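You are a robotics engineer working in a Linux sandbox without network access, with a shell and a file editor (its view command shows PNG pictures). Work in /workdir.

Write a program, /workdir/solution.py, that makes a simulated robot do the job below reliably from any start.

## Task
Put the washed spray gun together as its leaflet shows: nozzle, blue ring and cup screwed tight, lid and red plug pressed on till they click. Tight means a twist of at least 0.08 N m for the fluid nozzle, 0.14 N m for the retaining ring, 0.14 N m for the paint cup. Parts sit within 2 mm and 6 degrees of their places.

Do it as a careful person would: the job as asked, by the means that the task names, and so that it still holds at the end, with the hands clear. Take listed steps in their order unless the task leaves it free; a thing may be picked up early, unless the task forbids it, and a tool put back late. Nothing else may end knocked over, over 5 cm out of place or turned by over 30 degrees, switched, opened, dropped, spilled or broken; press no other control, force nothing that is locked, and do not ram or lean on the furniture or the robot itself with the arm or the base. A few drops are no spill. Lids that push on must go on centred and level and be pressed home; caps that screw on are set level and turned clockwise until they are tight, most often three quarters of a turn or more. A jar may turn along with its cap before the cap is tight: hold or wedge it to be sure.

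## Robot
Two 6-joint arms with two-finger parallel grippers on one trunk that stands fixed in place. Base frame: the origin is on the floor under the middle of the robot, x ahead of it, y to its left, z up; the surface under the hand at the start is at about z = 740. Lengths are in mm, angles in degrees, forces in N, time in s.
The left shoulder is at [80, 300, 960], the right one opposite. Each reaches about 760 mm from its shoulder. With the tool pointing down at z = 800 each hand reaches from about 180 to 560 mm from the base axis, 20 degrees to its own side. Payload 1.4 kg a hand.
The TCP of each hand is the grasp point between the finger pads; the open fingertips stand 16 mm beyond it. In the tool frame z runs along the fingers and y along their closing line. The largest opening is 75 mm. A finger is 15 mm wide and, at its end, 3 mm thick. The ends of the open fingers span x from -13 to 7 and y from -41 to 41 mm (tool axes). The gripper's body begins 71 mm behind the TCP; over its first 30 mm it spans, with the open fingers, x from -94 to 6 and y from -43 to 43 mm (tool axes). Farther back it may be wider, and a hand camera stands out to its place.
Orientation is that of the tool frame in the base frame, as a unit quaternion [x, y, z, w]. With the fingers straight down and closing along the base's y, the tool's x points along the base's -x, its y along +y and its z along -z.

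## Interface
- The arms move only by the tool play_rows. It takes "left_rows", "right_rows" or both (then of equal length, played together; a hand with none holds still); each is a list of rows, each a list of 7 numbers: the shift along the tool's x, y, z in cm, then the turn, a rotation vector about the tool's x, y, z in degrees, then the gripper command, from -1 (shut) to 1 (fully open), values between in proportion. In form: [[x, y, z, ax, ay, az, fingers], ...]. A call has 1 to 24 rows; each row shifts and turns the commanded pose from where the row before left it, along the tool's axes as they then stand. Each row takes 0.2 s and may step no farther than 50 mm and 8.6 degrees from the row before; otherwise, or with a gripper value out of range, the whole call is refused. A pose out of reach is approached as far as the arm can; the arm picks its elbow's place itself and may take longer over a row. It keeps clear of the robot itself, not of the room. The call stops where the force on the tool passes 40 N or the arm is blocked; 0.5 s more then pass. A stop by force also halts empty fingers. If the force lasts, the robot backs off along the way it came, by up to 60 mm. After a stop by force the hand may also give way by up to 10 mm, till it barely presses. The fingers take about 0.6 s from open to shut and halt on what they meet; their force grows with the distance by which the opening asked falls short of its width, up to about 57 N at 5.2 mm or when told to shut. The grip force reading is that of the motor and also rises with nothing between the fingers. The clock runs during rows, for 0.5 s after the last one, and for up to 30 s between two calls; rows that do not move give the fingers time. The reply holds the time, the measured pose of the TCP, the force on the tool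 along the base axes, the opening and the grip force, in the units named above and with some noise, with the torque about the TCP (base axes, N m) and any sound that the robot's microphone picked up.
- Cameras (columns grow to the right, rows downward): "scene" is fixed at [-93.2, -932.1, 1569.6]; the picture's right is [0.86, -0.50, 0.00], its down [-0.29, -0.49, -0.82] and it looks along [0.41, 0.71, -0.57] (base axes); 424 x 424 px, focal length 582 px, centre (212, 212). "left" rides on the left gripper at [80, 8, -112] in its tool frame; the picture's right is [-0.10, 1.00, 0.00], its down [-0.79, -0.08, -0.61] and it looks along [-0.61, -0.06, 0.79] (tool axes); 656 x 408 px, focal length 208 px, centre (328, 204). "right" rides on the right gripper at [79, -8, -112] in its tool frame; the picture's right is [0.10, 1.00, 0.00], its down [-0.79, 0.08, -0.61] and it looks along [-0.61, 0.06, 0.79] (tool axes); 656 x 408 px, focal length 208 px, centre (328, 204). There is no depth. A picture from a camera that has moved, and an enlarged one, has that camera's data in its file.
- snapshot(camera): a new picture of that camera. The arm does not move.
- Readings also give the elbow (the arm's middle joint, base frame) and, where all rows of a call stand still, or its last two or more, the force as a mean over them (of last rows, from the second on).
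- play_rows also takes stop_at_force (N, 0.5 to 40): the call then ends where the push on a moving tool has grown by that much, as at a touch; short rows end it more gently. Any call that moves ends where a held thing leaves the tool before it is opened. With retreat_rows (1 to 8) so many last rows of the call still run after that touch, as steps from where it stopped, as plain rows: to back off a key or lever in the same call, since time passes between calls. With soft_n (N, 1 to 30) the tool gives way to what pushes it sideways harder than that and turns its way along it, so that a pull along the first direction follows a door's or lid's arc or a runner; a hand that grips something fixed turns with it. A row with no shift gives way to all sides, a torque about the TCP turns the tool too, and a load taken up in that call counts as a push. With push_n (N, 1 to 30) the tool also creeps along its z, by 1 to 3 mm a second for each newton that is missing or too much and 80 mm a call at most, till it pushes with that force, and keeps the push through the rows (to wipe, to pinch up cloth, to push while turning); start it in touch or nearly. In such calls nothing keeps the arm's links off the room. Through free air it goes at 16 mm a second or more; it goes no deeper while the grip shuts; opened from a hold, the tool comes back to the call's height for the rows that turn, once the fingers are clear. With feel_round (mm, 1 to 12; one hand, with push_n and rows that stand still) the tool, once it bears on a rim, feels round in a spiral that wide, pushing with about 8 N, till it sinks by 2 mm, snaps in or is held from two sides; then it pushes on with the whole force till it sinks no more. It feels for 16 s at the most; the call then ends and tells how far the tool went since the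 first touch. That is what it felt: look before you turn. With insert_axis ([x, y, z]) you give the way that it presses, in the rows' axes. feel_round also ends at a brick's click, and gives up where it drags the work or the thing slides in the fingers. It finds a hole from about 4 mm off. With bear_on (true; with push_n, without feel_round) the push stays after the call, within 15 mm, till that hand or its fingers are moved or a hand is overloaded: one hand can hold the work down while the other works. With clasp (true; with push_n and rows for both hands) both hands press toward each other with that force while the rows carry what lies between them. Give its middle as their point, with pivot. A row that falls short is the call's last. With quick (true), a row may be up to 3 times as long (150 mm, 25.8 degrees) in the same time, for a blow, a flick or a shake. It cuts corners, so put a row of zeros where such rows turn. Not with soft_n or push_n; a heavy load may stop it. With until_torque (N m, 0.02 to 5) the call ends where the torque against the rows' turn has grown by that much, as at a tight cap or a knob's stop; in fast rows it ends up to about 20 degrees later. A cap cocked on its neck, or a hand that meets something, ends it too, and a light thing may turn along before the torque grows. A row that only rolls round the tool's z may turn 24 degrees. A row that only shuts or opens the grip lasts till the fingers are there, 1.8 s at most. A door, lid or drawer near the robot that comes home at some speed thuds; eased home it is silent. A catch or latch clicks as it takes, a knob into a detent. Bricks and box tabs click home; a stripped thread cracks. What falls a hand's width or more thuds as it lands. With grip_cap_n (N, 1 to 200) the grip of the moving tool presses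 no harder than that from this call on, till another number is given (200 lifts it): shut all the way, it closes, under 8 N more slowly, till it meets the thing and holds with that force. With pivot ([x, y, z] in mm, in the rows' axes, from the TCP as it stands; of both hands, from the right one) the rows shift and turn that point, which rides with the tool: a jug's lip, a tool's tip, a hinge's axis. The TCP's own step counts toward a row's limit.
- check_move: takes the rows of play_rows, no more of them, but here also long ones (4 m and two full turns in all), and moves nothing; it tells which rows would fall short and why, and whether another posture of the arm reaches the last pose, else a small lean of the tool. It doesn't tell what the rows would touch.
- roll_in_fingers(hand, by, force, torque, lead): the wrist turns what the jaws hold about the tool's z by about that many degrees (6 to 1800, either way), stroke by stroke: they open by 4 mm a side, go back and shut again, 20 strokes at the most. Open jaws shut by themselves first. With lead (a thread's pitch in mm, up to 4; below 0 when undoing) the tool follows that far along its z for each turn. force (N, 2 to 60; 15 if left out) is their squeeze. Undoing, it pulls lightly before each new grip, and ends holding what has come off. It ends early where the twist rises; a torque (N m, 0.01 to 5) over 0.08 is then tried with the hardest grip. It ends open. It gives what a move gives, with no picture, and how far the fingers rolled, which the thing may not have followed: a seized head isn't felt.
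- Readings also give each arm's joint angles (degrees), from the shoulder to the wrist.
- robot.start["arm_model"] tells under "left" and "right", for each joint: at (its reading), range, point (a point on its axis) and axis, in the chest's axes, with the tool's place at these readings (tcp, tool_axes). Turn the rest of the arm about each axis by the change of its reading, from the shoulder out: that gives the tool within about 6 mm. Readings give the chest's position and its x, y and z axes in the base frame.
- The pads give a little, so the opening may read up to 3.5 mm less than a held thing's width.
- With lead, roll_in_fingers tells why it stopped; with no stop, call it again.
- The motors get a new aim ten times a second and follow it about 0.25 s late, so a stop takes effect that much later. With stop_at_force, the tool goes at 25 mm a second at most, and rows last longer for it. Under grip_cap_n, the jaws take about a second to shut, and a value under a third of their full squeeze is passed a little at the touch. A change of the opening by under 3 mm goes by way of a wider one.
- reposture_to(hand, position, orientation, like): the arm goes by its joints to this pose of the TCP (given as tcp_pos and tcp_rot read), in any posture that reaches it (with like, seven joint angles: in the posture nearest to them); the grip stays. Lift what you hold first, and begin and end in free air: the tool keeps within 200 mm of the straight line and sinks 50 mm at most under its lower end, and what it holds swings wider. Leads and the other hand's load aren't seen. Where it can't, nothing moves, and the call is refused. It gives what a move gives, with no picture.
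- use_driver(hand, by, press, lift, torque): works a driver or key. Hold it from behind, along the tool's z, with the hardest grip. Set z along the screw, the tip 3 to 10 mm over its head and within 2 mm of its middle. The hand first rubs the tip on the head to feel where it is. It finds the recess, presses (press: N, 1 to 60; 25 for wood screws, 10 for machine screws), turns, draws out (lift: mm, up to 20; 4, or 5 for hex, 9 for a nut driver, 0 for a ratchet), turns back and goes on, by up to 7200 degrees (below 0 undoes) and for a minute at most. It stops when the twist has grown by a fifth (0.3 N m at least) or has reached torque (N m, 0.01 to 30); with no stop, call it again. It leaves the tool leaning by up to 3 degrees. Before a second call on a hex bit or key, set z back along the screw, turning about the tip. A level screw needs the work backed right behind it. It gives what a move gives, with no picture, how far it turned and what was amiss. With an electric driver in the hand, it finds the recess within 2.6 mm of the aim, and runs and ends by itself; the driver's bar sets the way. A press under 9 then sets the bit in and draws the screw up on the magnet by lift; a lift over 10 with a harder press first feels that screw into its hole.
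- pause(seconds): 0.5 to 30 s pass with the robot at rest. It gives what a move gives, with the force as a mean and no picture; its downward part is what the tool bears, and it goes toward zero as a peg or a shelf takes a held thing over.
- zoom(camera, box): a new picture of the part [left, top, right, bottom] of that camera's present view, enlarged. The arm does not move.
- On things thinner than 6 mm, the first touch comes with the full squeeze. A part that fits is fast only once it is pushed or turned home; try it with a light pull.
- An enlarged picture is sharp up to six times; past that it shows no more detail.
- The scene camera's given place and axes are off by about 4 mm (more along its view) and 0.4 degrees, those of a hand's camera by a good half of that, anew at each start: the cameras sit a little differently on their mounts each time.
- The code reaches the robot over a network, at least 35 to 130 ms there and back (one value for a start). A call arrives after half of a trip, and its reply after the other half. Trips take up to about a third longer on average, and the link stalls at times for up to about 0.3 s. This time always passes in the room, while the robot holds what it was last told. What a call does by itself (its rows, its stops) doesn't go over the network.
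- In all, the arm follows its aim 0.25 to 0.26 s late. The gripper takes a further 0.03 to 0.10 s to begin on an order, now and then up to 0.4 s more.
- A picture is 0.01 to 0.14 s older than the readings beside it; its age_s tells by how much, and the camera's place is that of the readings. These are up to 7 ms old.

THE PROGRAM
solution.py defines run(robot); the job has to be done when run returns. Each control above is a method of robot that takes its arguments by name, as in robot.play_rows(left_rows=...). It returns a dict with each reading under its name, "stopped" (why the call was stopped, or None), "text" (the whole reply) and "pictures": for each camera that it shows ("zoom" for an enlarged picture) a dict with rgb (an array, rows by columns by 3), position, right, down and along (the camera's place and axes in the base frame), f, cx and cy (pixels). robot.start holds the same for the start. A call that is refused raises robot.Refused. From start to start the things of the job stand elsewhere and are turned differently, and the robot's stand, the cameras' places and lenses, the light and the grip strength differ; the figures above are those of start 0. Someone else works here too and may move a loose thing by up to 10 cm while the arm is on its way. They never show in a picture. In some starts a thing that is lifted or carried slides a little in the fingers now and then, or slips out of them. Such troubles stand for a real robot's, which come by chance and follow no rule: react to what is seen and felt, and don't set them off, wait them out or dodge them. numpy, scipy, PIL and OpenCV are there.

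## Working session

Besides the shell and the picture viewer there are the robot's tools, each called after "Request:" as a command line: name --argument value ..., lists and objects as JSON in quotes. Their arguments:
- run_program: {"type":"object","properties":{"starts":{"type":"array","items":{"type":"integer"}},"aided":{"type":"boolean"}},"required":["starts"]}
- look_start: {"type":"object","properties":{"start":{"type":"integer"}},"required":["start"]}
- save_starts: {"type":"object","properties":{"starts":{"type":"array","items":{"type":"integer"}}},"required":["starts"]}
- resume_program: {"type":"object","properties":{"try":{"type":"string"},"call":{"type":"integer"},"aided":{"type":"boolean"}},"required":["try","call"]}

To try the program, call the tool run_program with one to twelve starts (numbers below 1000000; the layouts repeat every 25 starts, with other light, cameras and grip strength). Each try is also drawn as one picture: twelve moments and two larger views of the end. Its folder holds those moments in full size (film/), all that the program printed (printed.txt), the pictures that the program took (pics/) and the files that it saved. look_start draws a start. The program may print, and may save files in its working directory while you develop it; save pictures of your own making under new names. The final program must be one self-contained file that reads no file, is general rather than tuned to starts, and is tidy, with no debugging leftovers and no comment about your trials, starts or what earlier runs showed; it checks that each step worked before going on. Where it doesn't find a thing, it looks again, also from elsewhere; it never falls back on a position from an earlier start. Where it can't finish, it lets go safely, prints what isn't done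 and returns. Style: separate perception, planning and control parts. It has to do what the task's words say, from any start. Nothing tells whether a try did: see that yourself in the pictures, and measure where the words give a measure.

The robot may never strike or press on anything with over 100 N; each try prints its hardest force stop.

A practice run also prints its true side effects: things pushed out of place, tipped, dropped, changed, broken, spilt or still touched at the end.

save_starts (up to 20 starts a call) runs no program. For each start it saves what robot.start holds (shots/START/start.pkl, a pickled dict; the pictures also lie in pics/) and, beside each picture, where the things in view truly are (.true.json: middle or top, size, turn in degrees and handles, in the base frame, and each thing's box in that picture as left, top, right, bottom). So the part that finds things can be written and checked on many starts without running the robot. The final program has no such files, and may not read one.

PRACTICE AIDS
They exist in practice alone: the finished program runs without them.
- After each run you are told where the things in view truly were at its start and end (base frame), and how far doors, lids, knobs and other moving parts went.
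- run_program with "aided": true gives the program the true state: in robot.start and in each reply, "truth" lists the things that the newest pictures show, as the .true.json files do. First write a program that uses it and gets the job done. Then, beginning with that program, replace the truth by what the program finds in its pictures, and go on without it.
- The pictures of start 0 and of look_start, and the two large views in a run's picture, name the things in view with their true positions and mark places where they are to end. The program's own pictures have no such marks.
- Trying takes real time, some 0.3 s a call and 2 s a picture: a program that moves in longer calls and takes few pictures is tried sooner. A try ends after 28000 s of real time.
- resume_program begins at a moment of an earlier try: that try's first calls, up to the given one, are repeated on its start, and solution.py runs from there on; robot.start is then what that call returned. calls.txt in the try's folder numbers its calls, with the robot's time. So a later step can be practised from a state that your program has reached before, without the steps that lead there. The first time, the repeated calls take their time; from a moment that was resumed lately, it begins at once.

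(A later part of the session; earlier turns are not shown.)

```bash
cd /workdir; cat src/a_geom.py src/b_calib.py src/c_table.py
```

```text
"""Puts the spray gun together as its leaflet shows.

Lengths are in mm and angles in degrees, in the base frame unless said otherwise.
"""
import itertools
from dataclasses import dataclass, field, replace

import cv2
import numpy as np
from scipy.sparse.csgraph import connected_components
from scipy.spatial import ConvexHull
from scipy.spatial.transform import Rotation

# =====================================================================================
# Geometry and kinematics
# =====================================================================================

UP = np.array([0.0, 0.0, 1.0])
RAD = np.pi / 180
HANDS = ("left", "right")
SIDE = {"left": 1.0, "right": -1.0}


def unit(v):
    v = np.asarray(v, float)
    return v / np.linalg.norm(v, axis=-1, keepdims=True)


def skew(v):
    """Cross-product matrices of one or many vectors."""
    v = np.asarray(v, float)
    s = np.zeros(v.shape[:-1] + (3, 3))
    s[..., 0, 1], s[..., 0, 2], s[..., 1, 2] = -v[..., 2], v[..., 1], -v[..., 0]
    return s - np.swapaxes(s, -1, -2)


def turn(rotvec):
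    """Rotation matrix of a rotation vector in degrees."""
    return cv2.Rodrigues(np.asarray(rotvec, float) * RAD)[0]


def rotvec(matrix):
    """Rotation vector, in degrees, of a rotation matrix."""
    return Rotation.from_matrix(matrix).as_rotvec(degrees=True)


def nearest_rotation(matrix):
    u, _, vt = np.linalg.svd(matrix)
    return u @ vt


def angle_between(a, b):
    return np.degrees(np.arccos(np.clip(unit(a) @ unit(b), -1, 1)))


def bearing(v):
    return np.degrees(np.arctan2(v[1], v[0]))


def wrap(angle, period=360.0):
    return (angle + period / 2) % period - period / 2


def level_way(heading):
    return np.array([np.cos(heading * RAD), np.sin(heading * RAD), 0.0])


@dataclass
class Pose:
    """A place p and axes R (columns)."""
    p: np.ndarray
    R: np.ndarray

    def __matmul__(self, other):
        return Pose(self.p + self.R @ other.p, self.R @ other.R)

    def inverse(self):
        return Pose(-self.R.T @ self.p, self.R.T)

    def out(self, points):
        """From this frame into its parent."""
        return np.asarray(points, float) @ self.R.T + self.p

    def into(self, points):
        """From the parent into this frame."""
        return (np.asarray(points, float) - self.p) @ self.R

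    def shifted(self, by):
        return Pose(self.p + by, self.R)

    def turned(self, by, about):
        r = turn(by)
        return Pose(about + r @ (self.p - about), r @ self.R)


def tool_axes(heading, lean, roll=0.0):
    """Fingers pointing down, leaned by `lean` toward `heading`; with no roll they close level."""
    down = np.diag([-1.0, 1.0, -1.0])
    return turn([0, 0, heading]) @ turn([0, -lean, 0]) @ down @ turn([0, 0, roll])


def tool_heading(tool):
    return bearing(np.cross(tool.R[:, 1], UP))


@dataclass
class Posture:
    """An arm at some joint angles: its tool, and a point on and the direction of each joint's axis."""
    tool: Pose
    points: np.ndarray
    axes: np.ndarray

    def jacobian(self, point=None):
        """Shift of a point on the tool (mm) and turn of the tool (degrees) per degree of each joint."""
        lever = (self.tool.p if point is None else point) - self.points
        return np.vstack([(skew(self.axes) @ lever[..., None])[..., 0].T * RAD, self.axes.T])

    def weight(self):
        """Rough torque (N m) of the arm's own weight on each joint."""
        points = self.points
        centres = np.vstack([(points[[0, 1, 2, 4, 5]] + points[[0, 2, 3, 4, 5]]) / 2, self.tool.out([-40, 0, -100])])
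        borne = np.triu(np.tile([0, 14.4, 9.6, 4.6, 3.9, 7.8], (6, 1)))
        lever = (borne @ centres - borne.sum(1)[:, None] * points) / 1000
        return self.axes[:, 1] * lever[:, 0] - self.axes[:, 0] * lever[:, 1]


class Chain:
    """The six joints of one arm, as the robot describes them."""
    USED = [0, 1, 3, 4, 5, 6]

    def __init__(self, start, hand):
        model = start["arm_model"][hand]
        chest = np.round(start["chest position"])
        self.at = np.array(model["at"])[self.USED]
        self.range = np.array(model["range"])[self.USED]
        self.home = Posture(Pose(np.array(model["tcp"]) + chest, nearest_rotation(np.array(model["tool_axes"]).T)),
                            np.array(model["point"])[self.USED] + chest, unit(np.array(model["axis"])[self.USED]))
        self.shoulder, self.crosses = self.home.points[0], skew(self.home.axes)

    def posture(self, q):
        home, angles = self.home, ((q - self.at) * RAD)[:, None, None]
        links = np.tile(np.eye(4), (6, 1, 1))
        links[:, :3, :3] += np.sin(angles) * self.crosses + (1 - np.cos(angles)) * (self.crosses @ self.crosses)
        links[:, :3, 3] = home.points - (links[:, :3, :3] @ home.points[..., None])[..., 0]
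        links = np.array(list(itertools.accumulate(links, np.matmul)))
        turns, shifts = links[:, :3, :3], links[:, :3, 3]
        return Posture(Pose(shifts[-1], turns[-1]) @ home.tool,
                       (turns @ home.points[..., None])[..., 0] + shifts, (turns @ home.axes[..., None])[..., 0])

    def pose(self, q):
        return self.posture(q).tool

    def solve(self, goal, guess, forward=None):
        """Joint angles near the guess that give this pose, or None. forward: the pose for given angles, if not the chain's own."""
        q = np.array(guess, float)
        for _ in range(24):
            posture = self.posture(q)
            tool = forward(q) if forward else posture.tool
            miss = np.r_[goal.p - tool.p, cv2.Rodrigues(goal.R @ tool.R.T)[0].ravel() / RAD]
            if np.abs(miss).max() < (0.02 if forward else 0.002):
                return q
            jac = posture.jacobian()
            step = np.linalg.solve(jac.T @ jac + 1e-3 * np.eye(6), jac.T @ miss)
            q += step * min(1.0, 20 / np.abs(step).max())
        return None

    def margin(self, q):
        """How far the nearest joint is from its end."""
        return np.minimum(q - self.range[:, 0], self.range[:, 1] - q).min()


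class ArmModel:
    """Where a hand and its camera truly are for given motor readings.

    Its parameters: six joint offsets, three compliances (shoulder, elbow, wrist), the play of the joints,
    a shift of the hand, and the shift and turn of the camera on its mount. The offsets come with a shift of
    their own, which keeps the TCP true at home. The joints make these shifts together, so they stray far
    from their readings when the arm is stretched.
    """
    PRIOR = np.r_[np.zeros(6), 0.035, 0.04, 0.3, 0.12, np.zeros(9)]
    SPREAD = np.r_[0.6, 0.6, 0.6, 3, 3, 3, 0.015, 0.025, 0.07, 0.04, 4, 4, 4, 2, 2, 2, 0.2, 0.2, 0.2]
    OF_JOINTS = 13      # so many of them bear on the joints

    def __init__(self, start, hand):
        self.chain = Chain(start, hand)
        self.given_mount = self.chain.home.tool.inverse() @ camera_pose(start["pictures"][hand])
        self.home_shifts = self.chain.home.jacobian()[:3]
        self.params = self.PRIOR.copy()
        self.stand = Pose(np.zeros(3), np.eye(3))       # sets the robot upright over the bench
        self.trim = np.zeros(3)                         # a local correction, from the last look at the gun

    def error_basis(self, q, slack):
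        """Joint errors per unit of each parameter. slack: where each link rests in its play, -1 to 1."""
        posture = self.chain.posture(q)
        load, shifts = posture.weight(), np.linalg.inv(posture.jacobian())[:, :3]
        held = np.tanh(load / 0.15)
        basis = np.hstack([np.eye(6) - shifts @ self.home_shifts, np.zeros((6, 4)), shifts])
        basis[1, 6], basis[2, 7], basis[3:, 8] = load[1], load[2], load[3:]
        basis[:, 9] = held + (1 - np.abs(held)) * slack * [1, 1, 1, 0.5, 0.5, 0.5]
        return basis

    def errors(self, q, slack=0.0):
        return self.error_basis(q, slack) @ self.params[:self.OF_JOINTS]

    def tool(self, q, slack=0.0):
        return (self.stand @ self.chain.pose(q + self.errors(q, slack))).shifted(self.trim)

    def joints(self, q):
        """A point on the axis of each joint."""
        return self.stand.out(self.chain.posture(q + self.errors(q)).points)

    def mount(self):
        shift, tilt = self.params[self.OF_JOINTS:].reshape(2, 3)
        return Pose(self.given_mount.p + shift, turn(tilt) @ self.given_mount.R)

    def bend(self, q):
        """The angle of the elbow, read or true, whichever is the straighter."""
        return q[2] + min(self.errors(q)[2], 0)

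    def motor_angles(self, goal, guess, slack=0.0):
        """The readings at which the tool truly has this pose, or None."""
        q = self.chain.solve(goal, guess, lambda q: self.tool(q, slack))
        return q if q is not None and self.bend(q) > 26 else None


def camera_pose(picture):
    axes = np.array([picture["right"], picture["down"], picture["along"]], float).T
    return Pose(np.array(picture["position"], float), nearest_rotation(axes))


@dataclass
class View:
    """A picture of a hand's camera, with the state of the arm that took it."""
    rgb: np.ndarray
    f: float
    centre: np.ndarray
    hand: str
    q: np.ndarray
    slack: np.ndarray
    opening: float
    tool: Pose = None
    camera: Pose = None
    foreign: tuple = None       # the pose and opening of the other hand, where that is in the picture

    def project(self, points):
        """Pixels and depths of points."""
        local = self.camera.into(points)
        depth = np.maximum(local[..., 2:], 1e-6)
        return self.f * local[..., :2] / depth + self.centre, local[..., 2]

    def rays(self, pixels):
        xy = (np.asarray(pixels, float) - self.centre) / self.f
        return unit(np.concatenate([xy, np.ones_like(xy[..., :1])], -1)) @ self.camera.R.T

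    def redraw(self, image, plane, size, smoothing=cv2.INTER_LINEAR):
        """A picture of this view on another plane; zero where it shows nothing. plane: the way from the camera for (column, row, 1)."""
        lens = np.array([[self.f, 0, self.centre[0]], [0, self.f, self.centre[1]], [0, 0, 1]])
        mapping = lens @ self.camera.R.T @ plane
        drawn = cv2.warpPerspective(image, mapping, size, flags=smoothing | cv2.WARP_INVERSE_MAP)
        rows, columns = np.ogrid[:size[1], :size[0]]
        drawn[mapping[2, 0] * columns + mapping[2, 1] * rows + mapping[2, 2] < 20] = 0
        return drawn

    def shows(self, pixels, border=0):
        height, width = self.rgb.shape[:2]
        u, v = pixels[..., 0], pixels[..., 1]
        return (u >= border) & (v >= border) & (u <= width - 1 - border) & (v <= height - 1 - border)


def box_corners(x, y, z):
    return np.array([[a, b, c] for a in x for b in y for c in z], float)


FINGER_SECTIONS = ((16, -6.5, 7, 2.6), (-6, -26, 7, 8.5), (-58, -70, 7, 40), (-72, -70, 7, 40))    # z, x from, x to, thickness
FINGER_CORNER = np.array([7.0, 0.0, 16.0])      # the lowest point of the fingers when the hand leans


def hand_solids(opening):
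    """Convex pieces of the gripper, in the tool frame: the tips and roots of the fingers, and the body."""
    solids = []
    for sections in (FINGER_SECTIONS[:2], FINGER_SECTIONS[1:]):
        for side in (1, -1):
            solids.append(np.array([(x, side * (opening / 2 + y), z) for z, low, high, thick in sections
                                    for x, y in ((low, 0), (high, 0), (low + thick / 8, thick), (high - thick / 3, thick))]))
    return solids + [box_corners((-94, 6), (-45, 45), (-69, -101)), box_corners((-78, -10), (-34, 34), (-100, -190))]


def hand_mask(view, grow):
    """True where the camera's own hand may cover the picture, grown by so many pixels."""
    mask = np.zeros(view.rgb.shape[:2], np.uint8)
    for solid in hand_solids(view.opening):
        pixels = np.clip(view.project(view.tool.out(solid))[0], -2e4, 2e4)
        cv2.fillConvexPoly(mask, cv2.convexHull(np.round(pixels).astype(np.int32)), 1)
    return cv2.dilate(mask, np.ones((2 * grow + 1,) * 2, np.uint8)) > 0


# =====================================================================================
# Perception: calibration of the arms from their own pictures
# =====================================================================================

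def level_features(view):
    """Features of a picture, found after redrawing it as a level camera facing the bench would see it."""
    f, size = 400.0, (650, 820)
    facing = turn([0, 35, 0]) @ np.array([[0, 0, 1], [-1, 0, 0], [0, -1, 0.0]])
    layers = np.dstack([cv2.cvtColor(view.rgb, cv2.COLOR_RGB2GRAY), 255 * np.uint8(~hand_mask(view, 6))])
    sift = cv2.SIFT_create(nfeatures=1200, contrastThreshold=0.015)
    level, descriptors = [], []
    for corner in ((-size[0], -size[1] / 2), (0, -size[1] / 2)):       # half by half, which takes less memory
        plane = facing @ np.array([[1, 0, corner[0]], [0, 1, corner[1]], [0, 0, f]])
        grey, free = cv2.split(view.redraw(layers, plane, size, cv2.INTER_CUBIC))
        found = {k.pt: k for k in sift.detect(grey, cv2.erode(np.uint8(free > 127), np.ones((11, 11), np.uint8))) if 2.2 < k.size < 20}
        for k in found.values():
            k.angle = 0
        if found:
            keys, described = sift.compute(grey, list(found.values()))
            level += [np.add(k.pt, corner) - 0.25 for k in keys]
            descriptors += list(described)
    if len(level) < 20:
        return None
    rays = unit(np.c_[level, np.full(len(level), f)] @ facing.T)
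    return np.array(level), view.project(view.camera.p + rays)[0], np.array(descriptors)


def match_tracks(views):
    """Sightings (view, point, u, v) of points that three or more views show."""
    features = [level_features(view) for view in views]
    parent = {}

    def root(key):
        while parent.setdefault(key, key) != key:
            parent[key] = key = parent[parent[key]]
        return key

    for i, a in enumerate(features):
        for j, b in enumerate(features[:i]):
            if a is None or b is None:
                continue
            gap = (a[2] ** 2).sum(1)[:, None] + (b[2] ** 2).sum(1) - 2 * a[2] @ b[2].T
            best, second = np.partition(gap, 1, axis=1)[:, :2].T
            other = gap.argmin(1)
            mine = np.flatnonzero((best < 0.6 * second) & (best < 230 ** 2) & (gap.argmin(0)[other] == np.arange(len(gap))))
            for _ in range(3):      # one flat surface after another
                if len(mine) < 10:
                    break
                _, fits = cv2.findHomography(a[0][mine], b[0][other[mine]], cv2.RANSAC, 2.5)
                if fits is None or fits.sum() < 9:
                    break
                for k in mine[fits[:, 0] > 0]:
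                    first, last = root((i, k)), root((j, other[k]))
                    parent[first] = last
                mine = mine[fits[:, 0] == 0]
    groups = {}
    for key in list(parent):
        groups.setdefault(root(key), []).append(key)
    tracks = [t for t in groups.values() if len(t) >= 3 and len({i for i, _ in t}) == len(t)]
    return np.array([(i, n, *features[i][1][k]) for n, track in enumerate(tracks) for i, k in track]).reshape(-1, 4)


def meeting_points(origins, rays, index, count):
    """For each index, the point nearest to its rays; drawn gently to half a metre along them."""
    across = np.eye(3) * (1 + 1e-3) - rays[:, :, None] * rays[:, None, :]
    lhs, rhs = np.zeros((count, 3, 3)), np.zeros((count, 3))
    np.add.at(lhs, index, across)
    np.add.at(rhs, index, (across @ (origins + 500 * rays)[..., None])[..., 0])
    return np.linalg.solve(lhs, rhs[..., None])[..., 0]


def calibrate(models, views, sightings):
    """Fits the arm models to the sightings by bundle adjustment and puts the views in their true places.

    Returns the points and each sighting's miss in pixels.
    """
    seen_in, index, pixels = sightings[:, 0].astype(int), sightings[:, 1].astype(int), sightings[:, 2:]
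    count, size = index.max() + 1, len(ArmModel.PRIOR)
    origins = np.array([v.camera.p for v in views])[seen_in]
    points = meeting_points(origins, np.array([views[i].rays(px) for i, px in zip(seen_in, pixels)]), index, count)
    prior = np.r_[ArmModel.PRIOR, ArmModel.PRIOR, np.zeros(6 * len(views))]
    spread = np.r_[ArmModel.SPREAD, ArmModel.SPREAD, np.tile([0.07, 0.03, 0.03, 0.04, 0.07, 0.07], len(views))]
    state = prior.copy()
    f = np.array([v.f for v in views])[seen_in]
    centre = np.array([v.centre for v in views])[seen_in]
    rounds = 22
    for step in range(rounds + 1):
        link = np.zeros((6 * len(views), len(state)))       # camera motion per unknown
        for n, hand in enumerate(HANDS):
            models[hand].params = state[n * size:(n + 1) * size].copy()
        for i, view in enumerate(views):
            model, first, own = models[view.hand], HANDS.index(view.hand) * size, 2 * size + 6 * i
            posture = model.chain.posture(view.q + model.errors(view.q, view.slack) + state[own:own + 6])
            view.tool = posture.tool
            view.camera = view.tool @ model.mount()
            jac, last = posture.jacobian(view.camera.p), first + ArmModel.OF_JOINTS
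            rows = link[6 * i:6 * i + 6]
            rows[:, own:own + 6] = jac
            rows[:, first:last] = jac @ model.error_basis(view.q, view.slack)
            rows[:3, last:last + 3] = rows[3:, last + 3:last + 6] = view.tool.R
        axes = np.array([v.camera.R for v in views])[seen_in]
        offset = points[index] - np.array([v.camera.p for v in views])[seen_in]
        local = np.einsum("nij,ni->nj", axes, offset)
        depth = np.maximum(local[:, 2:], 20)
        miss = f[:, None] * local[:, :2] / depth + centre - pixels
        if step == rounds:
            return points, np.linalg.norm(miss, axis=1)
        weight = 1 / (1 + (miss ** 2).sum(1) / max(0.4, 25 * 0.7 ** step) ** 2) / max(0.35, 5 * 0.7 ** step) ** 2
        by_point = np.concatenate([np.tile(np.eye(2), (len(f), 1, 1)), -(local[:, :2] / depth)[..., None]], 2)
        by_point = (f[:, None] / depth)[..., None] * by_point @ axes.transpose(0, 2, 1)
        by_camera = np.concatenate([-by_point, by_point @ skew(offset) * RAD], 2)
        wp, wc = (j.transpose(0, 2, 1) * weight[:, None, None] for j in (by_point, by_camera))
        h_point, g_point = np.tile(np.eye(3) * 2e-5, (count, 1, 1)), np.zeros((count, 3))
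        h_camera, g_camera = np.zeros((len(views), 6, len(views), 6)), np.zeros((len(views), 6))
        mixed = np.zeros((len(views), 6, count, 3))
        np.add.at(h_point, index, wp @ by_point)
        np.add.at(g_point, index, (wp @ miss[..., None])[..., 0])
        np.add.at(h_camera, (seen_in, slice(None), seen_in), wc @ by_camera)
        np.add.at(g_camera, seen_in, (wc @ miss[..., None])[..., 0])
        mixed[seen_in, :, index] = wc @ by_point
        mixed = mixed.reshape(-1, count, 3)
        inverse = np.linalg.inv(h_point)
        through = np.einsum("cpi,pij->cpj", mixed, inverse).reshape(len(mixed), -1)
        reduced = h_camera.reshape(len(mixed), -1) - through @ mixed.reshape(len(mixed), -1).T
        pull = spread ** -2.0
        pull[2 * size:] /= 1 + (state[2 * size:] / (2.5 * spread[2 * size:])) ** 2      # a lone odd view counts little
        gradient = link.T @ (g_camera.ravel() - through @ g_point.ravel()) + (state - prior) * pull
        change = -np.linalg.solve(link.T @ reduced @ link + np.diag(pull), gradient)
        state += change
        points = points - (inverse @ (g_point + np.einsum("cpi,c->pi", mixed, link @ change))[..., None])[..., 0]


def firm_points(views, sightings, points, misses):
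    """The points whose places the sightings fix to a few millimetres."""
    index = sightings[:, 1].astype(int)
    offsets = points[index] - np.array([view.camera.p for view in views])[sightings[:, 0].astype(int)]
    rays, weights = unit(offsets), (misses < 1) * (views[0].f / 0.3) ** 2 / (offsets ** 2).sum(1)
    information = np.zeros((len(points), 3, 3))
    np.add.at(information, index, (np.eye(3) - rays[:, :, None] * rays[:, None]) * weights[:, None, None])
    return points[(np.linalg.eigvalsh(information)[:, 0] > 3.0 ** -2) & (np.bincount(index, misses > 1) < 0.2 * np.bincount(index))]


# =====================================================================================
# Perception: the table top
# =====================================================================================

class Grid:
    """Level cells over the part of the bench that the arms can reach."""

    def __init__(self, cell, x=(230, 800), y=(-480, 480)):
        self.cell, self.origin = cell, np.array([x[0], y[0]], float)
        self.shape = int(np.ptp(x) / cell), int(np.ptp(y) / cell)
        self.places = self.place(np.dstack(np.indices(self.shape)))

    def place(self, index):
        return self.origin + self.cell * np.asarray(index, float)

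    def lay(self, view, image, z):
        """What a picture of the view shows at the cells at this height; zero where it shows nothing."""
        corner = np.array([*self.origin, z]) - view.camera.p
        return view.redraw(image, np.array([[0, self.cell, 0], [self.cell, 0, 0], corner]).T, self.shape[::-1])


def tones(rgb):
    """Colours as logarithms: red against green, blue against green, and brightness."""
    red, green, blue = np.moveaxis(np.log(rgb.astype(np.float32) + 8), -1, 0)
    return np.stack([red - green, blue - green, (red + green + blue) / 3], -1)


class Palette:
    """How one camera renders colours: grey is taken from its own hand, the brightness from the table."""

    def __init__(self, views, table):
        grid = Grid(8, x=(280, 620), y=(-350, 350))
        laid = np.vstack([grid.lay(v, np.dstack([tones(v.rgb), np.float32(~hand_mask(v, 5))]), table).reshape(-1, 4) for v in views])
        samples = laid[laid[:, 3] > 0.99, :3]
        usual = np.median(samples, 0)
        for _ in range(5):
            usual = np.median(samples[(np.abs(samples - usual) < [0.1, 0.1, 0.5]).all(1)], 0)
        hand = np.vstack([v.rgb[hand_mask(v, 0)] for v in views[::3]])
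        grey = np.median(tones(hand[hand.mean(1) > np.median(hand)]), 0)
        self.zero = np.array([grey[0], grey[1], usual[2]], np.float32)
        self.table = usual - self.zero

    def tones(self, view):
        return tones(view.rgb) - self.zero


def fit_table(views, palettes, guess):
    """The plane on which the grain of the table agrees between the views: its height at the origin, and its two slopes."""
    grid, tile = Grid(2, x=(260, 700), y=(-400, 400)), 20
    grains = []
    for view in views:
        colours = palettes[view.hand].tones(view)
        like = (np.abs(cv2.GaussianBlur(colours, (0, 0), 1) - palettes[view.hand].table) < [0.15, 0.15, 0.5]).all(2)
        bare = cv2.erode(np.float32(like & ~hand_mask(view, 5)), np.ones((5, 5)))
        grains.append(np.dstack([colours[..., 2], bare]))
    heights, agreement = guess + np.arange(-30, 31, 2.0), []
    for z in heights:
        total = squares = count = 0
        for view, grain in zip(views, grains):
            shade, bare = cv2.split(grid.lay(view, grain, z))
            bare = np.float32(bare > 0.99)
            smooth = cv2.GaussianBlur(shade * bare, (0, 0), 3) / (cv2.GaussianBlur(bare, (0, 0), 3) + 1e-3)
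            fine = np.tanh((shade - smooth) * bare / 0.03)
            total, squares, count = total + fine, squares + fine ** 2, count + bare
        agreement.append(cv2.resize((total ** 2 - squares) / (count * (count - 1) + 20), None, fx=1 / tile, fy=1 / tile, interpolation=cv2.INTER_AREA).ravel())
    agreement = np.array(agreement)
    best = np.clip(agreement.argmax(0), 1, len(heights) - 2)
    below, here, above = (agreement[best + k, np.arange(len(best))] for k in (-1, 0, 1))
    sharpness = np.maximum(2 * here - below - above, 1e-6)
    z = heights[best] + np.clip((above - below) / sharpness, -1, 1)
    terms = np.c_[np.ones(len(z)), grid.places[tile // 2::tile, tile // 2::tile].reshape(-1, 2)]
    plane = np.array([np.median(z), 0, 0])
    for scale in (8, 5, 3, 2, 1.5, 1, 1):
        weight = np.sqrt(np.minimum(sharpness, np.median(sharpness))) / (1 + ((z - terms @ plane) / scale) ** 2)
        plane = np.linalg.lstsq(terms * weight[:, None], z * weight, rcond=None)[0]
    return plane


def levelling(plane, pivot):
    """The turn about a point of the table that makes the table level, and the table's height then."""
    point = np.array([*pivot, plane[0] + plane[1:] @ pivot])
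    normal = unit([-plane[1], -plane[2], 1])
    return upright(np.zeros(3)).turned(np.cross(normal, UP) / RAD, point), point[2]
```

```bash
cd /workdir; cat src/d_fit.py src/e_parts.py
```

```text
# =====================================================================================
# Perception: fitting the outline of a shape to pictures
# =====================================================================================

@dataclass(eq=False)
class Shape:
    """A turned body: its cross-section as (radius, height) corners, going out and up round the solid.

    rims names the corners that show as edges, soft those that show only in outline; lines are further straight edges; blocks are
    boxes (low corner, high corner) that stand on it. Its edges repeat every `period` degrees.
    """
    profile: list
    rims: tuple
    soft: tuple = ()
    lines: np.ndarray = field(default_factory=lambda: np.zeros((0, 2, 3)))
    blocks: tuple = ()
    period: float = 0.0
    plain: tuple = ()       # sides of the profile whose outline is not to be used

    CELL = 0.1

    def __post_init__(self):
        self.profile = np.array(self.profile, float)
        corners = np.vstack([self.profile[:, 1:], np.reshape(self.blocks, (-1, 3))[:, 2:], self.lines.reshape(-1, 3)[:, 2:]])
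        self.radius = max(self.profile[:, 0].max(), np.linalg.norm(self.lines[..., :2], axis=-1).max(initial=0))
        self.bottom, self.top = corners.min(), corners.max()
        self.middle = np.array([0, 0, (self.bottom + self.top) / 2])
        self.reach = np.hypot(self.radius, (self.top - self.bottom) / 2)
        cells = np.round((self.profile - [0, self.bottom]) / self.CELL).astype(np.int32) + [0, 1]
        self.solid = np.zeros(cells.max(0)[::-1] + 3, np.uint8)
        cv2.fillPoly(self.solid, [cells], 1)
        self.core = cv2.erode(self.solid, np.ones((5, 5), np.uint8))

    def contains(self, local, core=False):
        table = self.core if core else self.solid
        row = np.clip(np.round((local[..., 2] - self.bottom) / self.CELL).astype(int) + 1, 0, len(table) - 1)
        column = np.minimum(np.round(np.hypot(local[..., 0], local[..., 1]) / self.CELL).astype(int), table.shape[1] - 1)
        inside = table[row, column] > 0
        for low, high in self.blocks:
            inside |= ((local > np.add(low, 0.2 * core)) & (local < np.subtract(high, 0.2 * core))).all(-1)
        return inside

    def distance(self, local):
        """From points in the shape's frame to its turned body; negative inside."""
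        flat = np.c_[np.hypot(local[:, 0], local[:, 1]), local[:, 2]][:, None] - self.profile
        sides = np.roll(self.profile, -1, 0) - self.profile
        along = np.clip((flat * sides).sum(2) / (sides ** 2).sum(1), 0, 1)
        gap = np.linalg.norm(flat - along[..., None] * sides, axis=2).min(1)
        return np.where(self.contains(local), -gap, gap)

    def hides(self, local, eye, core=False):
        """Which points, in the shape's frame, lie behind it as seen from the eye."""
        way = unit(eye - local)
        nearest = ((self.middle - local) * way).sum(-1)
        steps = np.maximum(nearest - self.reach, 0.3)[:, None] + np.linspace(0, 2 * self.reach, 120)
        return self.contains(local[:, None] + way[:, None] * steps[..., None], core).any(1)

    def outline(self, eye, spacing):
        """Points and directions of the edges that the eye, in the shape's frame, sees."""
        points, ways = [], []
        sides = np.roll(self.profile, -1, 0) - self.profile
        for n, (r, z) in enumerate(self.profile):
            a = np.linspace(0, 2 * np.pi, max(12, int(2 * np.pi * r / spacing)), endpoint=False)
            if n not in self.rims:      # a soft corner shows only where the surface turns away from the eye
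                out = eye[0] * np.cos(a) + eye[1] * np.sin(a) - r
                facing = [dz * out - dr * (eye[2] - z) > 0 for dr, dz in sides[[n - 1, n]]]
                a = a[(facing[0] != facing[1]) & (n in self.soft)]
            points.append(np.c_[r * np.cos(a), r * np.sin(a), np.full(len(a), z)])
            ways.append(np.c_[-np.sin(a), np.cos(a), np.zeros(len(a))])
        lines = list(self.lines)
        for n, ((r0, z0), (r1, z1)) in enumerate(zip(self.profile, self.profile[1:])):
            if z1 - z0 > 0.5 and n not in self.plain:
                cosine = (r0 + (r1 - r0) / (z1 - z0) * (eye[2] - z0)) / max(np.hypot(*eye[:2]), 1e-6)
                for a in np.arctan2(eye[1], eye[0]) + np.array([1, -1]) * np.arccos(cosine) if abs(cosine) < 0.95 else ():
                    lines.append(np.array([[r * np.cos(a), r * np.sin(a), z] for r, z in ((r0, z0), (r1, z1))]))
        for a, b in lines:
            count = max(1, int(np.linalg.norm(b - a) / spacing))
            points.append(a + (b - a) * ((np.arange(count) + 0.5) / count)[:, None])
            ways.append(np.tile(unit(b - a), (count, 1)))
        points, ways = np.vstack(points), np.vstack(ways)
        seen = ~self.hides(points, eye, core=True)
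        return points[seen], ways[seen]


@dataclass(eq=False)
class Body:
    shape: Shape
    pose: Pose

    @property
    def middle(self):
        return self.pose.out(self.shape.middle)

    @property
    def axis(self):
        return self.pose.R[:, 2]

    @property
    def yaw(self):
        return bearing(self.pose.R[:, 0])

    def turned(self, by):
        return Body(self.shape, self.pose.turned(by, self.middle))


class Stack:
    """Bodies that sit on one another and are fitted as one shape."""
    period = 0.0

    def __init__(self, members):
        self.members = members
        self.bottom = min(m.pose.p[2] + m.shape.bottom for m in members)
        self.top = max(m.pose.p[2] + m.shape.top for m in members)
        self.radius = max(m.shape.radius for m in members)
        self.middle = np.array([0, 0, (self.bottom + self.top) / 2])
        self.reach = np.hypot(self.radius, (self.top - self.bottom) / 2)

    def hides(self, local, eye, core=False, but=None):
        hidden = np.zeros(len(local), bool)
        for m in self.members:
            if m is not but:
                hidden |= m.shape.hides(m.pose.into(local), m.pose.into(eye), core)
        return hidden

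    def outline(self, eye, spacing):
        points, ways = [], []
        for m in self.members:
            local, along = m.shape.outline(m.pose.into(eye), spacing)
            seen = ~self.hides(m.pose.out(local), eye, core=True, but=m)
            points.append(m.pose.out(local[seen]))
            ways.append(along[seen] @ m.pose.R.T)
        return np.vstack(points), np.vstack(ways)


def upright(place, yaw=0.0):
    return Pose(np.array(place, float), turn([0, 0, yaw]))


def hand_hides(tool, opening, eye, points, clearance=1.0):
    """Which points a hand hides from the eye."""
    hidden = np.zeros(len(points), bool)
    local, eye = tool.into(points), tool.into(eye)
    for solid in hand_solids(opening):
        faces = ConvexHull(solid).equations
        at_eye, at_point = faces[:, :3] @ eye + faces[:, 3] - clearance, local @ faces[:, :3].T + faces[:, 3] - clearance
        with np.errstate(divide="ignore", invalid="ignore"):
            crossing = at_eye / (at_eye - at_point)
        enters = np.where(at_eye > 0, np.where(at_point > 0, np.inf, crossing), 0).max(1)
        leaves = np.where((at_eye <= 0) & (at_point > 0), crossing, 1).min(1)
        hidden |= enters < leaves
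    return hidden


def in_sight(view, points, others=()):
    """Which points are in the picture, hidden neither by a hand nor by these other bodies."""
    pixels, depth = view.project(points)
    seen = (depth > 20) & view.shows(pixels, 3)
    for tool, opening in [(view.tool, view.opening)] + [view.foreign] * bool(view.foreign):
        seen &= ~hand_hides(tool, opening, view.camera.p, points)
    for other in others:
        seen &= ~other.shape.hides(other.pose.into(points), other.pose.into(view.camera.p))
    return seen


def seen_outline(view, body, spacing, others=()):
    """The body's edge points in the base frame that the view shows, their pixels and the edge normals there."""
    local, ways = body.shape.outline(body.pose.into(view.camera.p), spacing)
    points = body.pose.out(local)
    pixels, depth = view.project(points)
    along = view.project(points + 0.05 * ways @ body.pose.R.T)[0] - pixels
    keep = in_sight(view, points, others) & (np.linalg.norm(along, axis=1) > 0.01 * view.f / np.abs(depth))
    along = unit(along[keep])
    return points[keep], pixels[keep], np.c_[along[:, 1], -along[:, 0]]


def toned(view, blur):
    """The picture with its dark tones spread, smoothed."""
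    return cv2.GaussianBlur(np.sqrt(view.rgb.astype(np.float32) + 6), (0, 0), blur)


def sample(image, pixels):
    return cv2.remap(image, pixels.astype(np.float32), None, cv2.INTER_LINEAR, borderMode=cv2.BORDER_REPLICATE)


class EdgeMap:
    """How strongly an edge of each direction runs through each place of a view, from 0 to 1."""
    BINS = 12

    def __init__(self, view, shrink):
        self.shrink = max(1.0, shrink)
        image = toned(view, 0.7 * self.shrink)
        size = (np.array(image.shape[1::-1]) / self.shrink).astype(int)
        image = sample(image, np.dstack(np.meshgrid(np.arange(size[0]), np.arange(size[1]))) * self.shrink)
        gx, gy = (cv2.Sobel(image, -1, dx, 1 - dx, scale=1 / 8) for dx in (1, 0))
        across = [np.linalg.norm(gx * np.cos(a) + gy * np.sin(a), axis=2) for a in np.arange(self.BINS) * np.pi / self.BINS]
        faint = max(0.12, 3 * np.percentile(across[0], 40))
        maps = []
        for n in range(self.BINS):
            clean = np.maximum(across[n] - 1.5 * across[(n + self.BINS // 2) % self.BINS], 0)
            maps.append(np.pad(clean / (clean + faint), 1))
        self.maps = np.array(maps)

    def response(self, pixels, normals, moves):
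        """The summed response of an outline under each of these moves (pixels)."""
        bins = np.round(np.arctan2(normals[:, 1], normals[:, 0]) / np.pi * self.BINS).astype(int) % self.BINS
        steps, index = np.unique(np.round(moves / self.shrink) @ [1, 1j], return_inverse=True)
        cells = np.round(pixels / self.shrink + np.c_[steps.real, steps.imag][:, None]).astype(int) + 1
        cells = np.clip(cells, 0, np.array(self.maps.shape[:0:-1]) - 1)
        return self.maps[bins, cells[..., 1], cells[..., 0]].sum(1)[index]


def search(views, bodies, spans, others=()):
    """The best of these trial bodies, moved by up to the spans along x, y and z to where its outline meets the most edges."""
    cell = float(np.clip(bodies[0].shape.reach / 28, 0.35, 1.0))
    maps = [EdgeMap(view, cell * view.f / max(view.project(bodies[0].middle)[1], 20)) for view in views]
    shifts = np.stack(np.meshgrid(*[cell * np.arange(-int(span / cell), int(span / cell) + 1) for span in spans]), -1).reshape(-1, 3)
    far = ((shifts / (np.array(spans) + 1e-6)) ** 2).sum(1)
    shifts, far = shifts[far <= 1], far[far <= 1]
    best, best_score = bodies[0], 0.0
    for body in bodies:
        scores = -0.03 * far
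        for view, edges in zip(views, maps):
            _, pixels, normals = seen_outline(view, body, 2.5 * cell, others)
            moves = view.project(body.middle + shifts)[0] - view.project(body.middle)[0]
            scores += edges.response(pixels, normals, moves) / max(len(pixels), 20) / len(views)
        if scores.max() > best_score:
            best, best_score = Body(body.shape, body.pose.shifted(shifts[scores.argmax()])), scores.max()
    return best


def edge_candidates(image, pixels, normals, reach, width):
    """For each outline point, the offsets along its normal and the strengths of its three best edges."""
    offsets = np.arange(-np.ceil(reach) - 1.5, np.ceil(reach) + 2, 0.5)
    line = pixels[:, None] + normals[:, None] * offsets[:, None]
    along = np.c_[-normals[:, 1], normals[:, 0]][:, None]
    colours = sum(sample(image, line + along * s * width) for s in (-1, -0.5, 0, 0.5, 1)) / 5
    slope = np.linalg.norm(colours[:, 2:] - colours[:, :-2], axis=2)
    before, here, after = slope[:, :-2], slope[:, 1:-1], slope[:, 2:]
    peaks = np.where((here > before) & (here >= after), here, 0)
    top = np.argsort(-peaks, axis=1)[:, :3]
    before, here, after, peaks = (np.take_along_axis(a, top, 1) for a in (before, here, after, peaks))
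    finer = 0.25 * (after - before) / np.maximum(2 * here - before - after, 1e-6)
    faint = max(0.05, 2.5 * np.percentile(slope, 30))
    return offsets[2:-2][top] + np.clip(finer, -0.25, 0.25), peaks ** 2 / (peaks ** 2 + faint ** 2)


@dataclass
class Fit:
    body: Body
    support: float      # the share of the outline that lies on edges
    count: int          # how many outline points were in sight


def refine(views, body, spread, others=(), reach=1.5):
    """Moves the body till its outline lies on the views' edges.

    spread: how far its middle may shift along x, y, z and it may turn about them. reach: how far to look for edges.
    """
    first = body
    spread = np.array(spread, float) * [1, 1, 1, 1, 1, bool(body.shape.period)] + 1e-4
    spacing = float(np.clip(body.shape.reach / 30, 0.35, 1.0))
    scales = [view.f / max(view.project(body.middle)[1], 20) for view in views]
    images = [toned(view, float(np.clip(0.13 * scale, 0.7, 1.2))) for view, scale in zip(views, scales)]
    for wide in (reach, 0.6 * reach, 0.6, 0.45):
        rows, offsets, strengths, tolerance = [], [], [], []
        for view, image, scale in zip(views, images, scales):
            points, pixels, normals = seen_outline(view, body, spacing, others)
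            if len(points) == 0:
                continue
            local = view.camera.into(points)
            pull = np.c_[normals, -(normals * local[:, :2]).sum(1) / local[:, 2]] / local[:, 2:] @ view.camera.R.T * view.f / scale
            rows.append(np.c_[pull, np.cross(points - body.middle, pull) * RAD])
            found, strength = edge_candidates(image, pixels, normals, max(wide * scale, 2), 0.5 * spacing * scale)
            offsets.append(found / scale)
            strengths.append(strength)
            tolerance.append(np.full(len(points), max(0.12, 0.45 / scale)))
        if sum(map(len, rows)) < 10:
            return Fit(first, 0.0, 0)
        votes = np.concatenate([np.full(len(r), 1 / max(len(r), 50)) for r in rows])     # each view counts alike
        rows, offsets, strengths, tolerance = (np.concatenate(a) for a in (rows, offsets, strengths, tolerance))
        so_far = np.r_[body.middle - first.middle, rotvec(body.pose.R @ first.pose.R.T)]
        change = np.zeros(6)
        for share in (0.6, 0.45, 0.33, 0.25, 0.18, 0.18):
            sigma = np.maximum(tolerance, share * wide)[:, None]
            likely = strengths * np.exp(-0.5 * ((offsets - (rows @ change)[:, None]) / sigma) ** 2)
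            weights = likely / (likely.sum(1, keepdims=True) + 0.15) / (3 * sigma) ** 2
            information = rows.T @ (rows * weights.sum(1)[:, None]) + np.diag(spread ** -2)
            change = np.linalg.solve(information, rows.T @ (weights * offsets).sum(1) - so_far / spread ** 2)
        body = Body(body.shape, body.pose.turned(change[3:], body.middle).shifted(change[:3]))
    near = np.abs(offsets - (rows @ change)[:, None]) < 2 * tolerance[:, None]
    return Fit(body, float(np.average((strengths * near).max(1), weights=votes)), len(rows))


# =====================================================================================
# The spray gun and its parts
# =====================================================================================

def hexagon_edges(across_flats, height):
    """Edges of a hexagonal prism with two of its corners on the x axis."""
    angles = np.radians(np.arange(0, 420, 60))
    corners = np.c_[np.cos(angles), np.sin(angles)] * across_flats / np.sqrt(3)
    level = [[[*corners[i], z], [*corners[i + 1], z]] for i in range(6) for z in (0, height)]
    return np.array(level + [[[*corner, 0], [*corner, height]] for corner in corners[:6]])


def horn_edges(foot, top, half_width, low, high):
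    """Edges of two horns on the x axis; foot and top are their spans along it."""
    edges = []
    for s in (1, -1):
        for y in (half_width, -half_width):
            edges += [[(s * a, y, low), (s * b, y, high)] for a, b in zip(foot, top)]
            edges.append([(s * x, y, high) for x in top])
        edges += [[(s * x, half_width, high), (s * x, -half_width, high)] for x in top]
    return np.array(edges, float)


@dataclass
class Blob:
    """The bulk of a thing as it looks from afar: a drum or tube of one colour."""
    colour: str
    radius: float
    low: float
    high: float
    hole: float = 0.0


# The two places on the gun that take parts; heights count from their tops.
HEAD = Shape([(0, -43), (14, -43), (18, -34.8), (18, -22.5), (16.8, -20.7), (7, -20.7), (7, -9.5), (5.8, -8.1), (3.7, -8.1), (3.7, -2), (3, 0), (0, 0)],
             rims=(2, 3, 4, 7, 10), plain=(1, 8))
INLET = Shape([(0, -30.5), (10.5, -30.5), (10.5, -12.2), (6.9, -12.2), (6.9, -2), (6.2, 0), (5.1, 0), (4.6, -0.5), (4.6, -14), (0, -14)],
              rims=(1, 2, 5, 6))
HEAD_BLOB, INLET_BLOB = Blob("steel", 15, -70, -18), Blob("yellow", 8, -32, -6)
HEAD_HEIGHT = 181.0                 # of the gun on its stand
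INLET_FROM_HEAD = (85.0, -52.5)     # how far aside and how much higher


@dataclass(eq=False)
class Part:
    """A loose part. Heights on it count from its lowest point, heights on the gun from the top of its place."""
    name: str
    shape: Shape
    blob: Blob
    place: str
    width: float        # where the fingers take it
    pinch: float        # the height of the fingers' lowest corner on it
    squeeze: float      # N
    entry: float        # where it first meets what it goes on or into
    rest: float         # how far it can be lowered
    seat: float         # where it ends
    fit: str = "set"    # set, screw or press
    torque: float = 0.0                 # N m; well over what makes it tight, since friction blurs the reading
    holder: tuple = ()                  # how high it stands in its holder, and the height of that holder

    @property
    def feet(self):
        """The heights above the table at which it may stand."""
        return [*self.holder[:1], 0.0]

    @property
    def by_flats(self):
        return self.shape.period == 60

    @property
    def lined_up(self):
        """Whether it has to stand in line with the gun."""
        return self.shape.period == 180


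PARTS = {part.name: part for part in (      # in the leaflet's order
    Part("gasket", Shape([(7.3, 0), (16.5, 0), (16.5, 3.6), (16.3, 3.8), (8.1, 3.8), (7.3, 3.2)], rims=(1, 3, 4)),
         Blob("white", 15, 0, 4, hole=8), "head", width=33, pinch=-2.5, squeeze=8, entry=-8, rest=-17.5, seat=-20.7, holder=(16, 8)),
    Part("baffle", Shape([(7.5, 0), (16.5, 0), (16.5, 8.2), (16.1, 8.6), (8, 8.6), (7.5, 8.1)], rims=(1, 3, 4)),
         Blob("black", 15, 0, 8), "head", width=33, pinch=1.8, squeeze=15, entry=-8, rest=-16.7, seat=-16.7),
    Part("nozzle", Shape([(0, 0), (9.4, 0), (9.4, 10), (8.5, 10), (8.5, 12), (1.25, 20.2), (1.25, 22.4), (0, 22.4)],
                         rims=(3, 6), lines=hexagon_edges(19, 10), period=60, plain=(1,)),
         Blob("steel", 8, 2, 14), "head", width=19, pinch=2.5, squeeze=20, entry=0, rest=-5, seat=-8.1, fit="screw", torque=0.3),
    Part("air cap", Shape([(2.1, 0), (16.5, 0), (16.5, 4), (14.4, 4), (14.4, 20.2), (11.8, 24), (2.1, 24)], rims=(1, 2, 5, 6), soft=(4,),
                          lines=horn_edges((7.5, 13.4), (10.9, 13.2), 3.4, 24, 34.3), period=180,
                          blocks=(((8.3, -3.4, 24), (13.2, 3.4, 34.3)), ((-13.2, -3.4, 24), (-8.3, 3.4, 34.3)))),
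         Blob("yellow", 13, 2, 25), "head", width=28.6, pinch=6, squeeze=15, entry=4, rest=-8.1, seat=-8.1),
    Part("ring", Shape([(18.5, 0), (21.2, 0), (22, 2.2), (22, 18.1), (19.35, 24), (14.8, 24), (14.8, 20.4), (18.5, 20.4)], rims=(1, 4, 5), soft=(2, 3)),
         Blob("blue", 20, 2, 22), "head", width=44, pinch=4, squeeze=20, entry=6, rest=-20.6, seat=-24.4, fit="screw", torque=0.42),
    Part("filter", Shape([(0, 0), (2.9, 0), (4.25, 2.4), (4.25, 11), (6, 11), (6, 26), (4.3, 28), (0, 28)], rims=(4, 6), soft=(1, 2)),
         Blob("yellow", 5, 12, 27), "inlet", width=12, pinch=14, squeeze=10, entry=0, rest=-11, seat=-11, holder=(11, 22)),
    Part("cup", Shape([(9, 0), (11, 0), (11, 14.3), (25, 32.3), (25, 85), (23.3, 85), (23.3, 32.3), (9, 14.3)], rims=(1, 4, 5), soft=(3,)),
         Blob("steel", 23, 35, 83), "inlet", width=50, pinch=45, squeeze=20, entry=0, rest=-9, seat=-12.2, fit="screw", torque=0.42, holder=(8, 22)),
    Part("strainer", Shape([(0, 0), (20, 0), (21.5, 2), (21.5, 12), (25, 12), (25, 21), (18.9, 21), (18.9, 2), (0, 2)], rims=(2, 4, 5, 6)),
         Blob("green", 24, 8, 20, hole=17), "inlet", width=50, pinch=13.5, squeeze=12, entry=72.8, rest=60.8, seat=60.8),
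    Part("lid", Shape([(25.5, 0), (28.5, 0), (28.5, 15.9), (26, 18.5), (7, 18.5), (7, 22), (3.9, 22), (3, 21), (3, 15), (25.5, 15)],
                      rims=(1, 2, 3, 4, 5, 6)),
         Blob("black", 26, 0, 17), "inlet", width=57, pinch=3, squeeze=25, entry=81.8, rest=67.8, seat=66.4, fit="press"),
    Part("plug", Shape([(0, 0), (1.8, 0), (2.9, 1.5), (2.9, 6), (6.85, 6), (6.85, 16.7), (5.5, 18.1), (0, 18.1)], rims=(4, 6), soft=(2,)),
         Blob("red", 6, 7, 17), "inlet", width=14, pinch=8, squeeze=20, entry=88.4, rest=83.4, seat=82.4, fit="press", holder=(6, 12)),
)}
```

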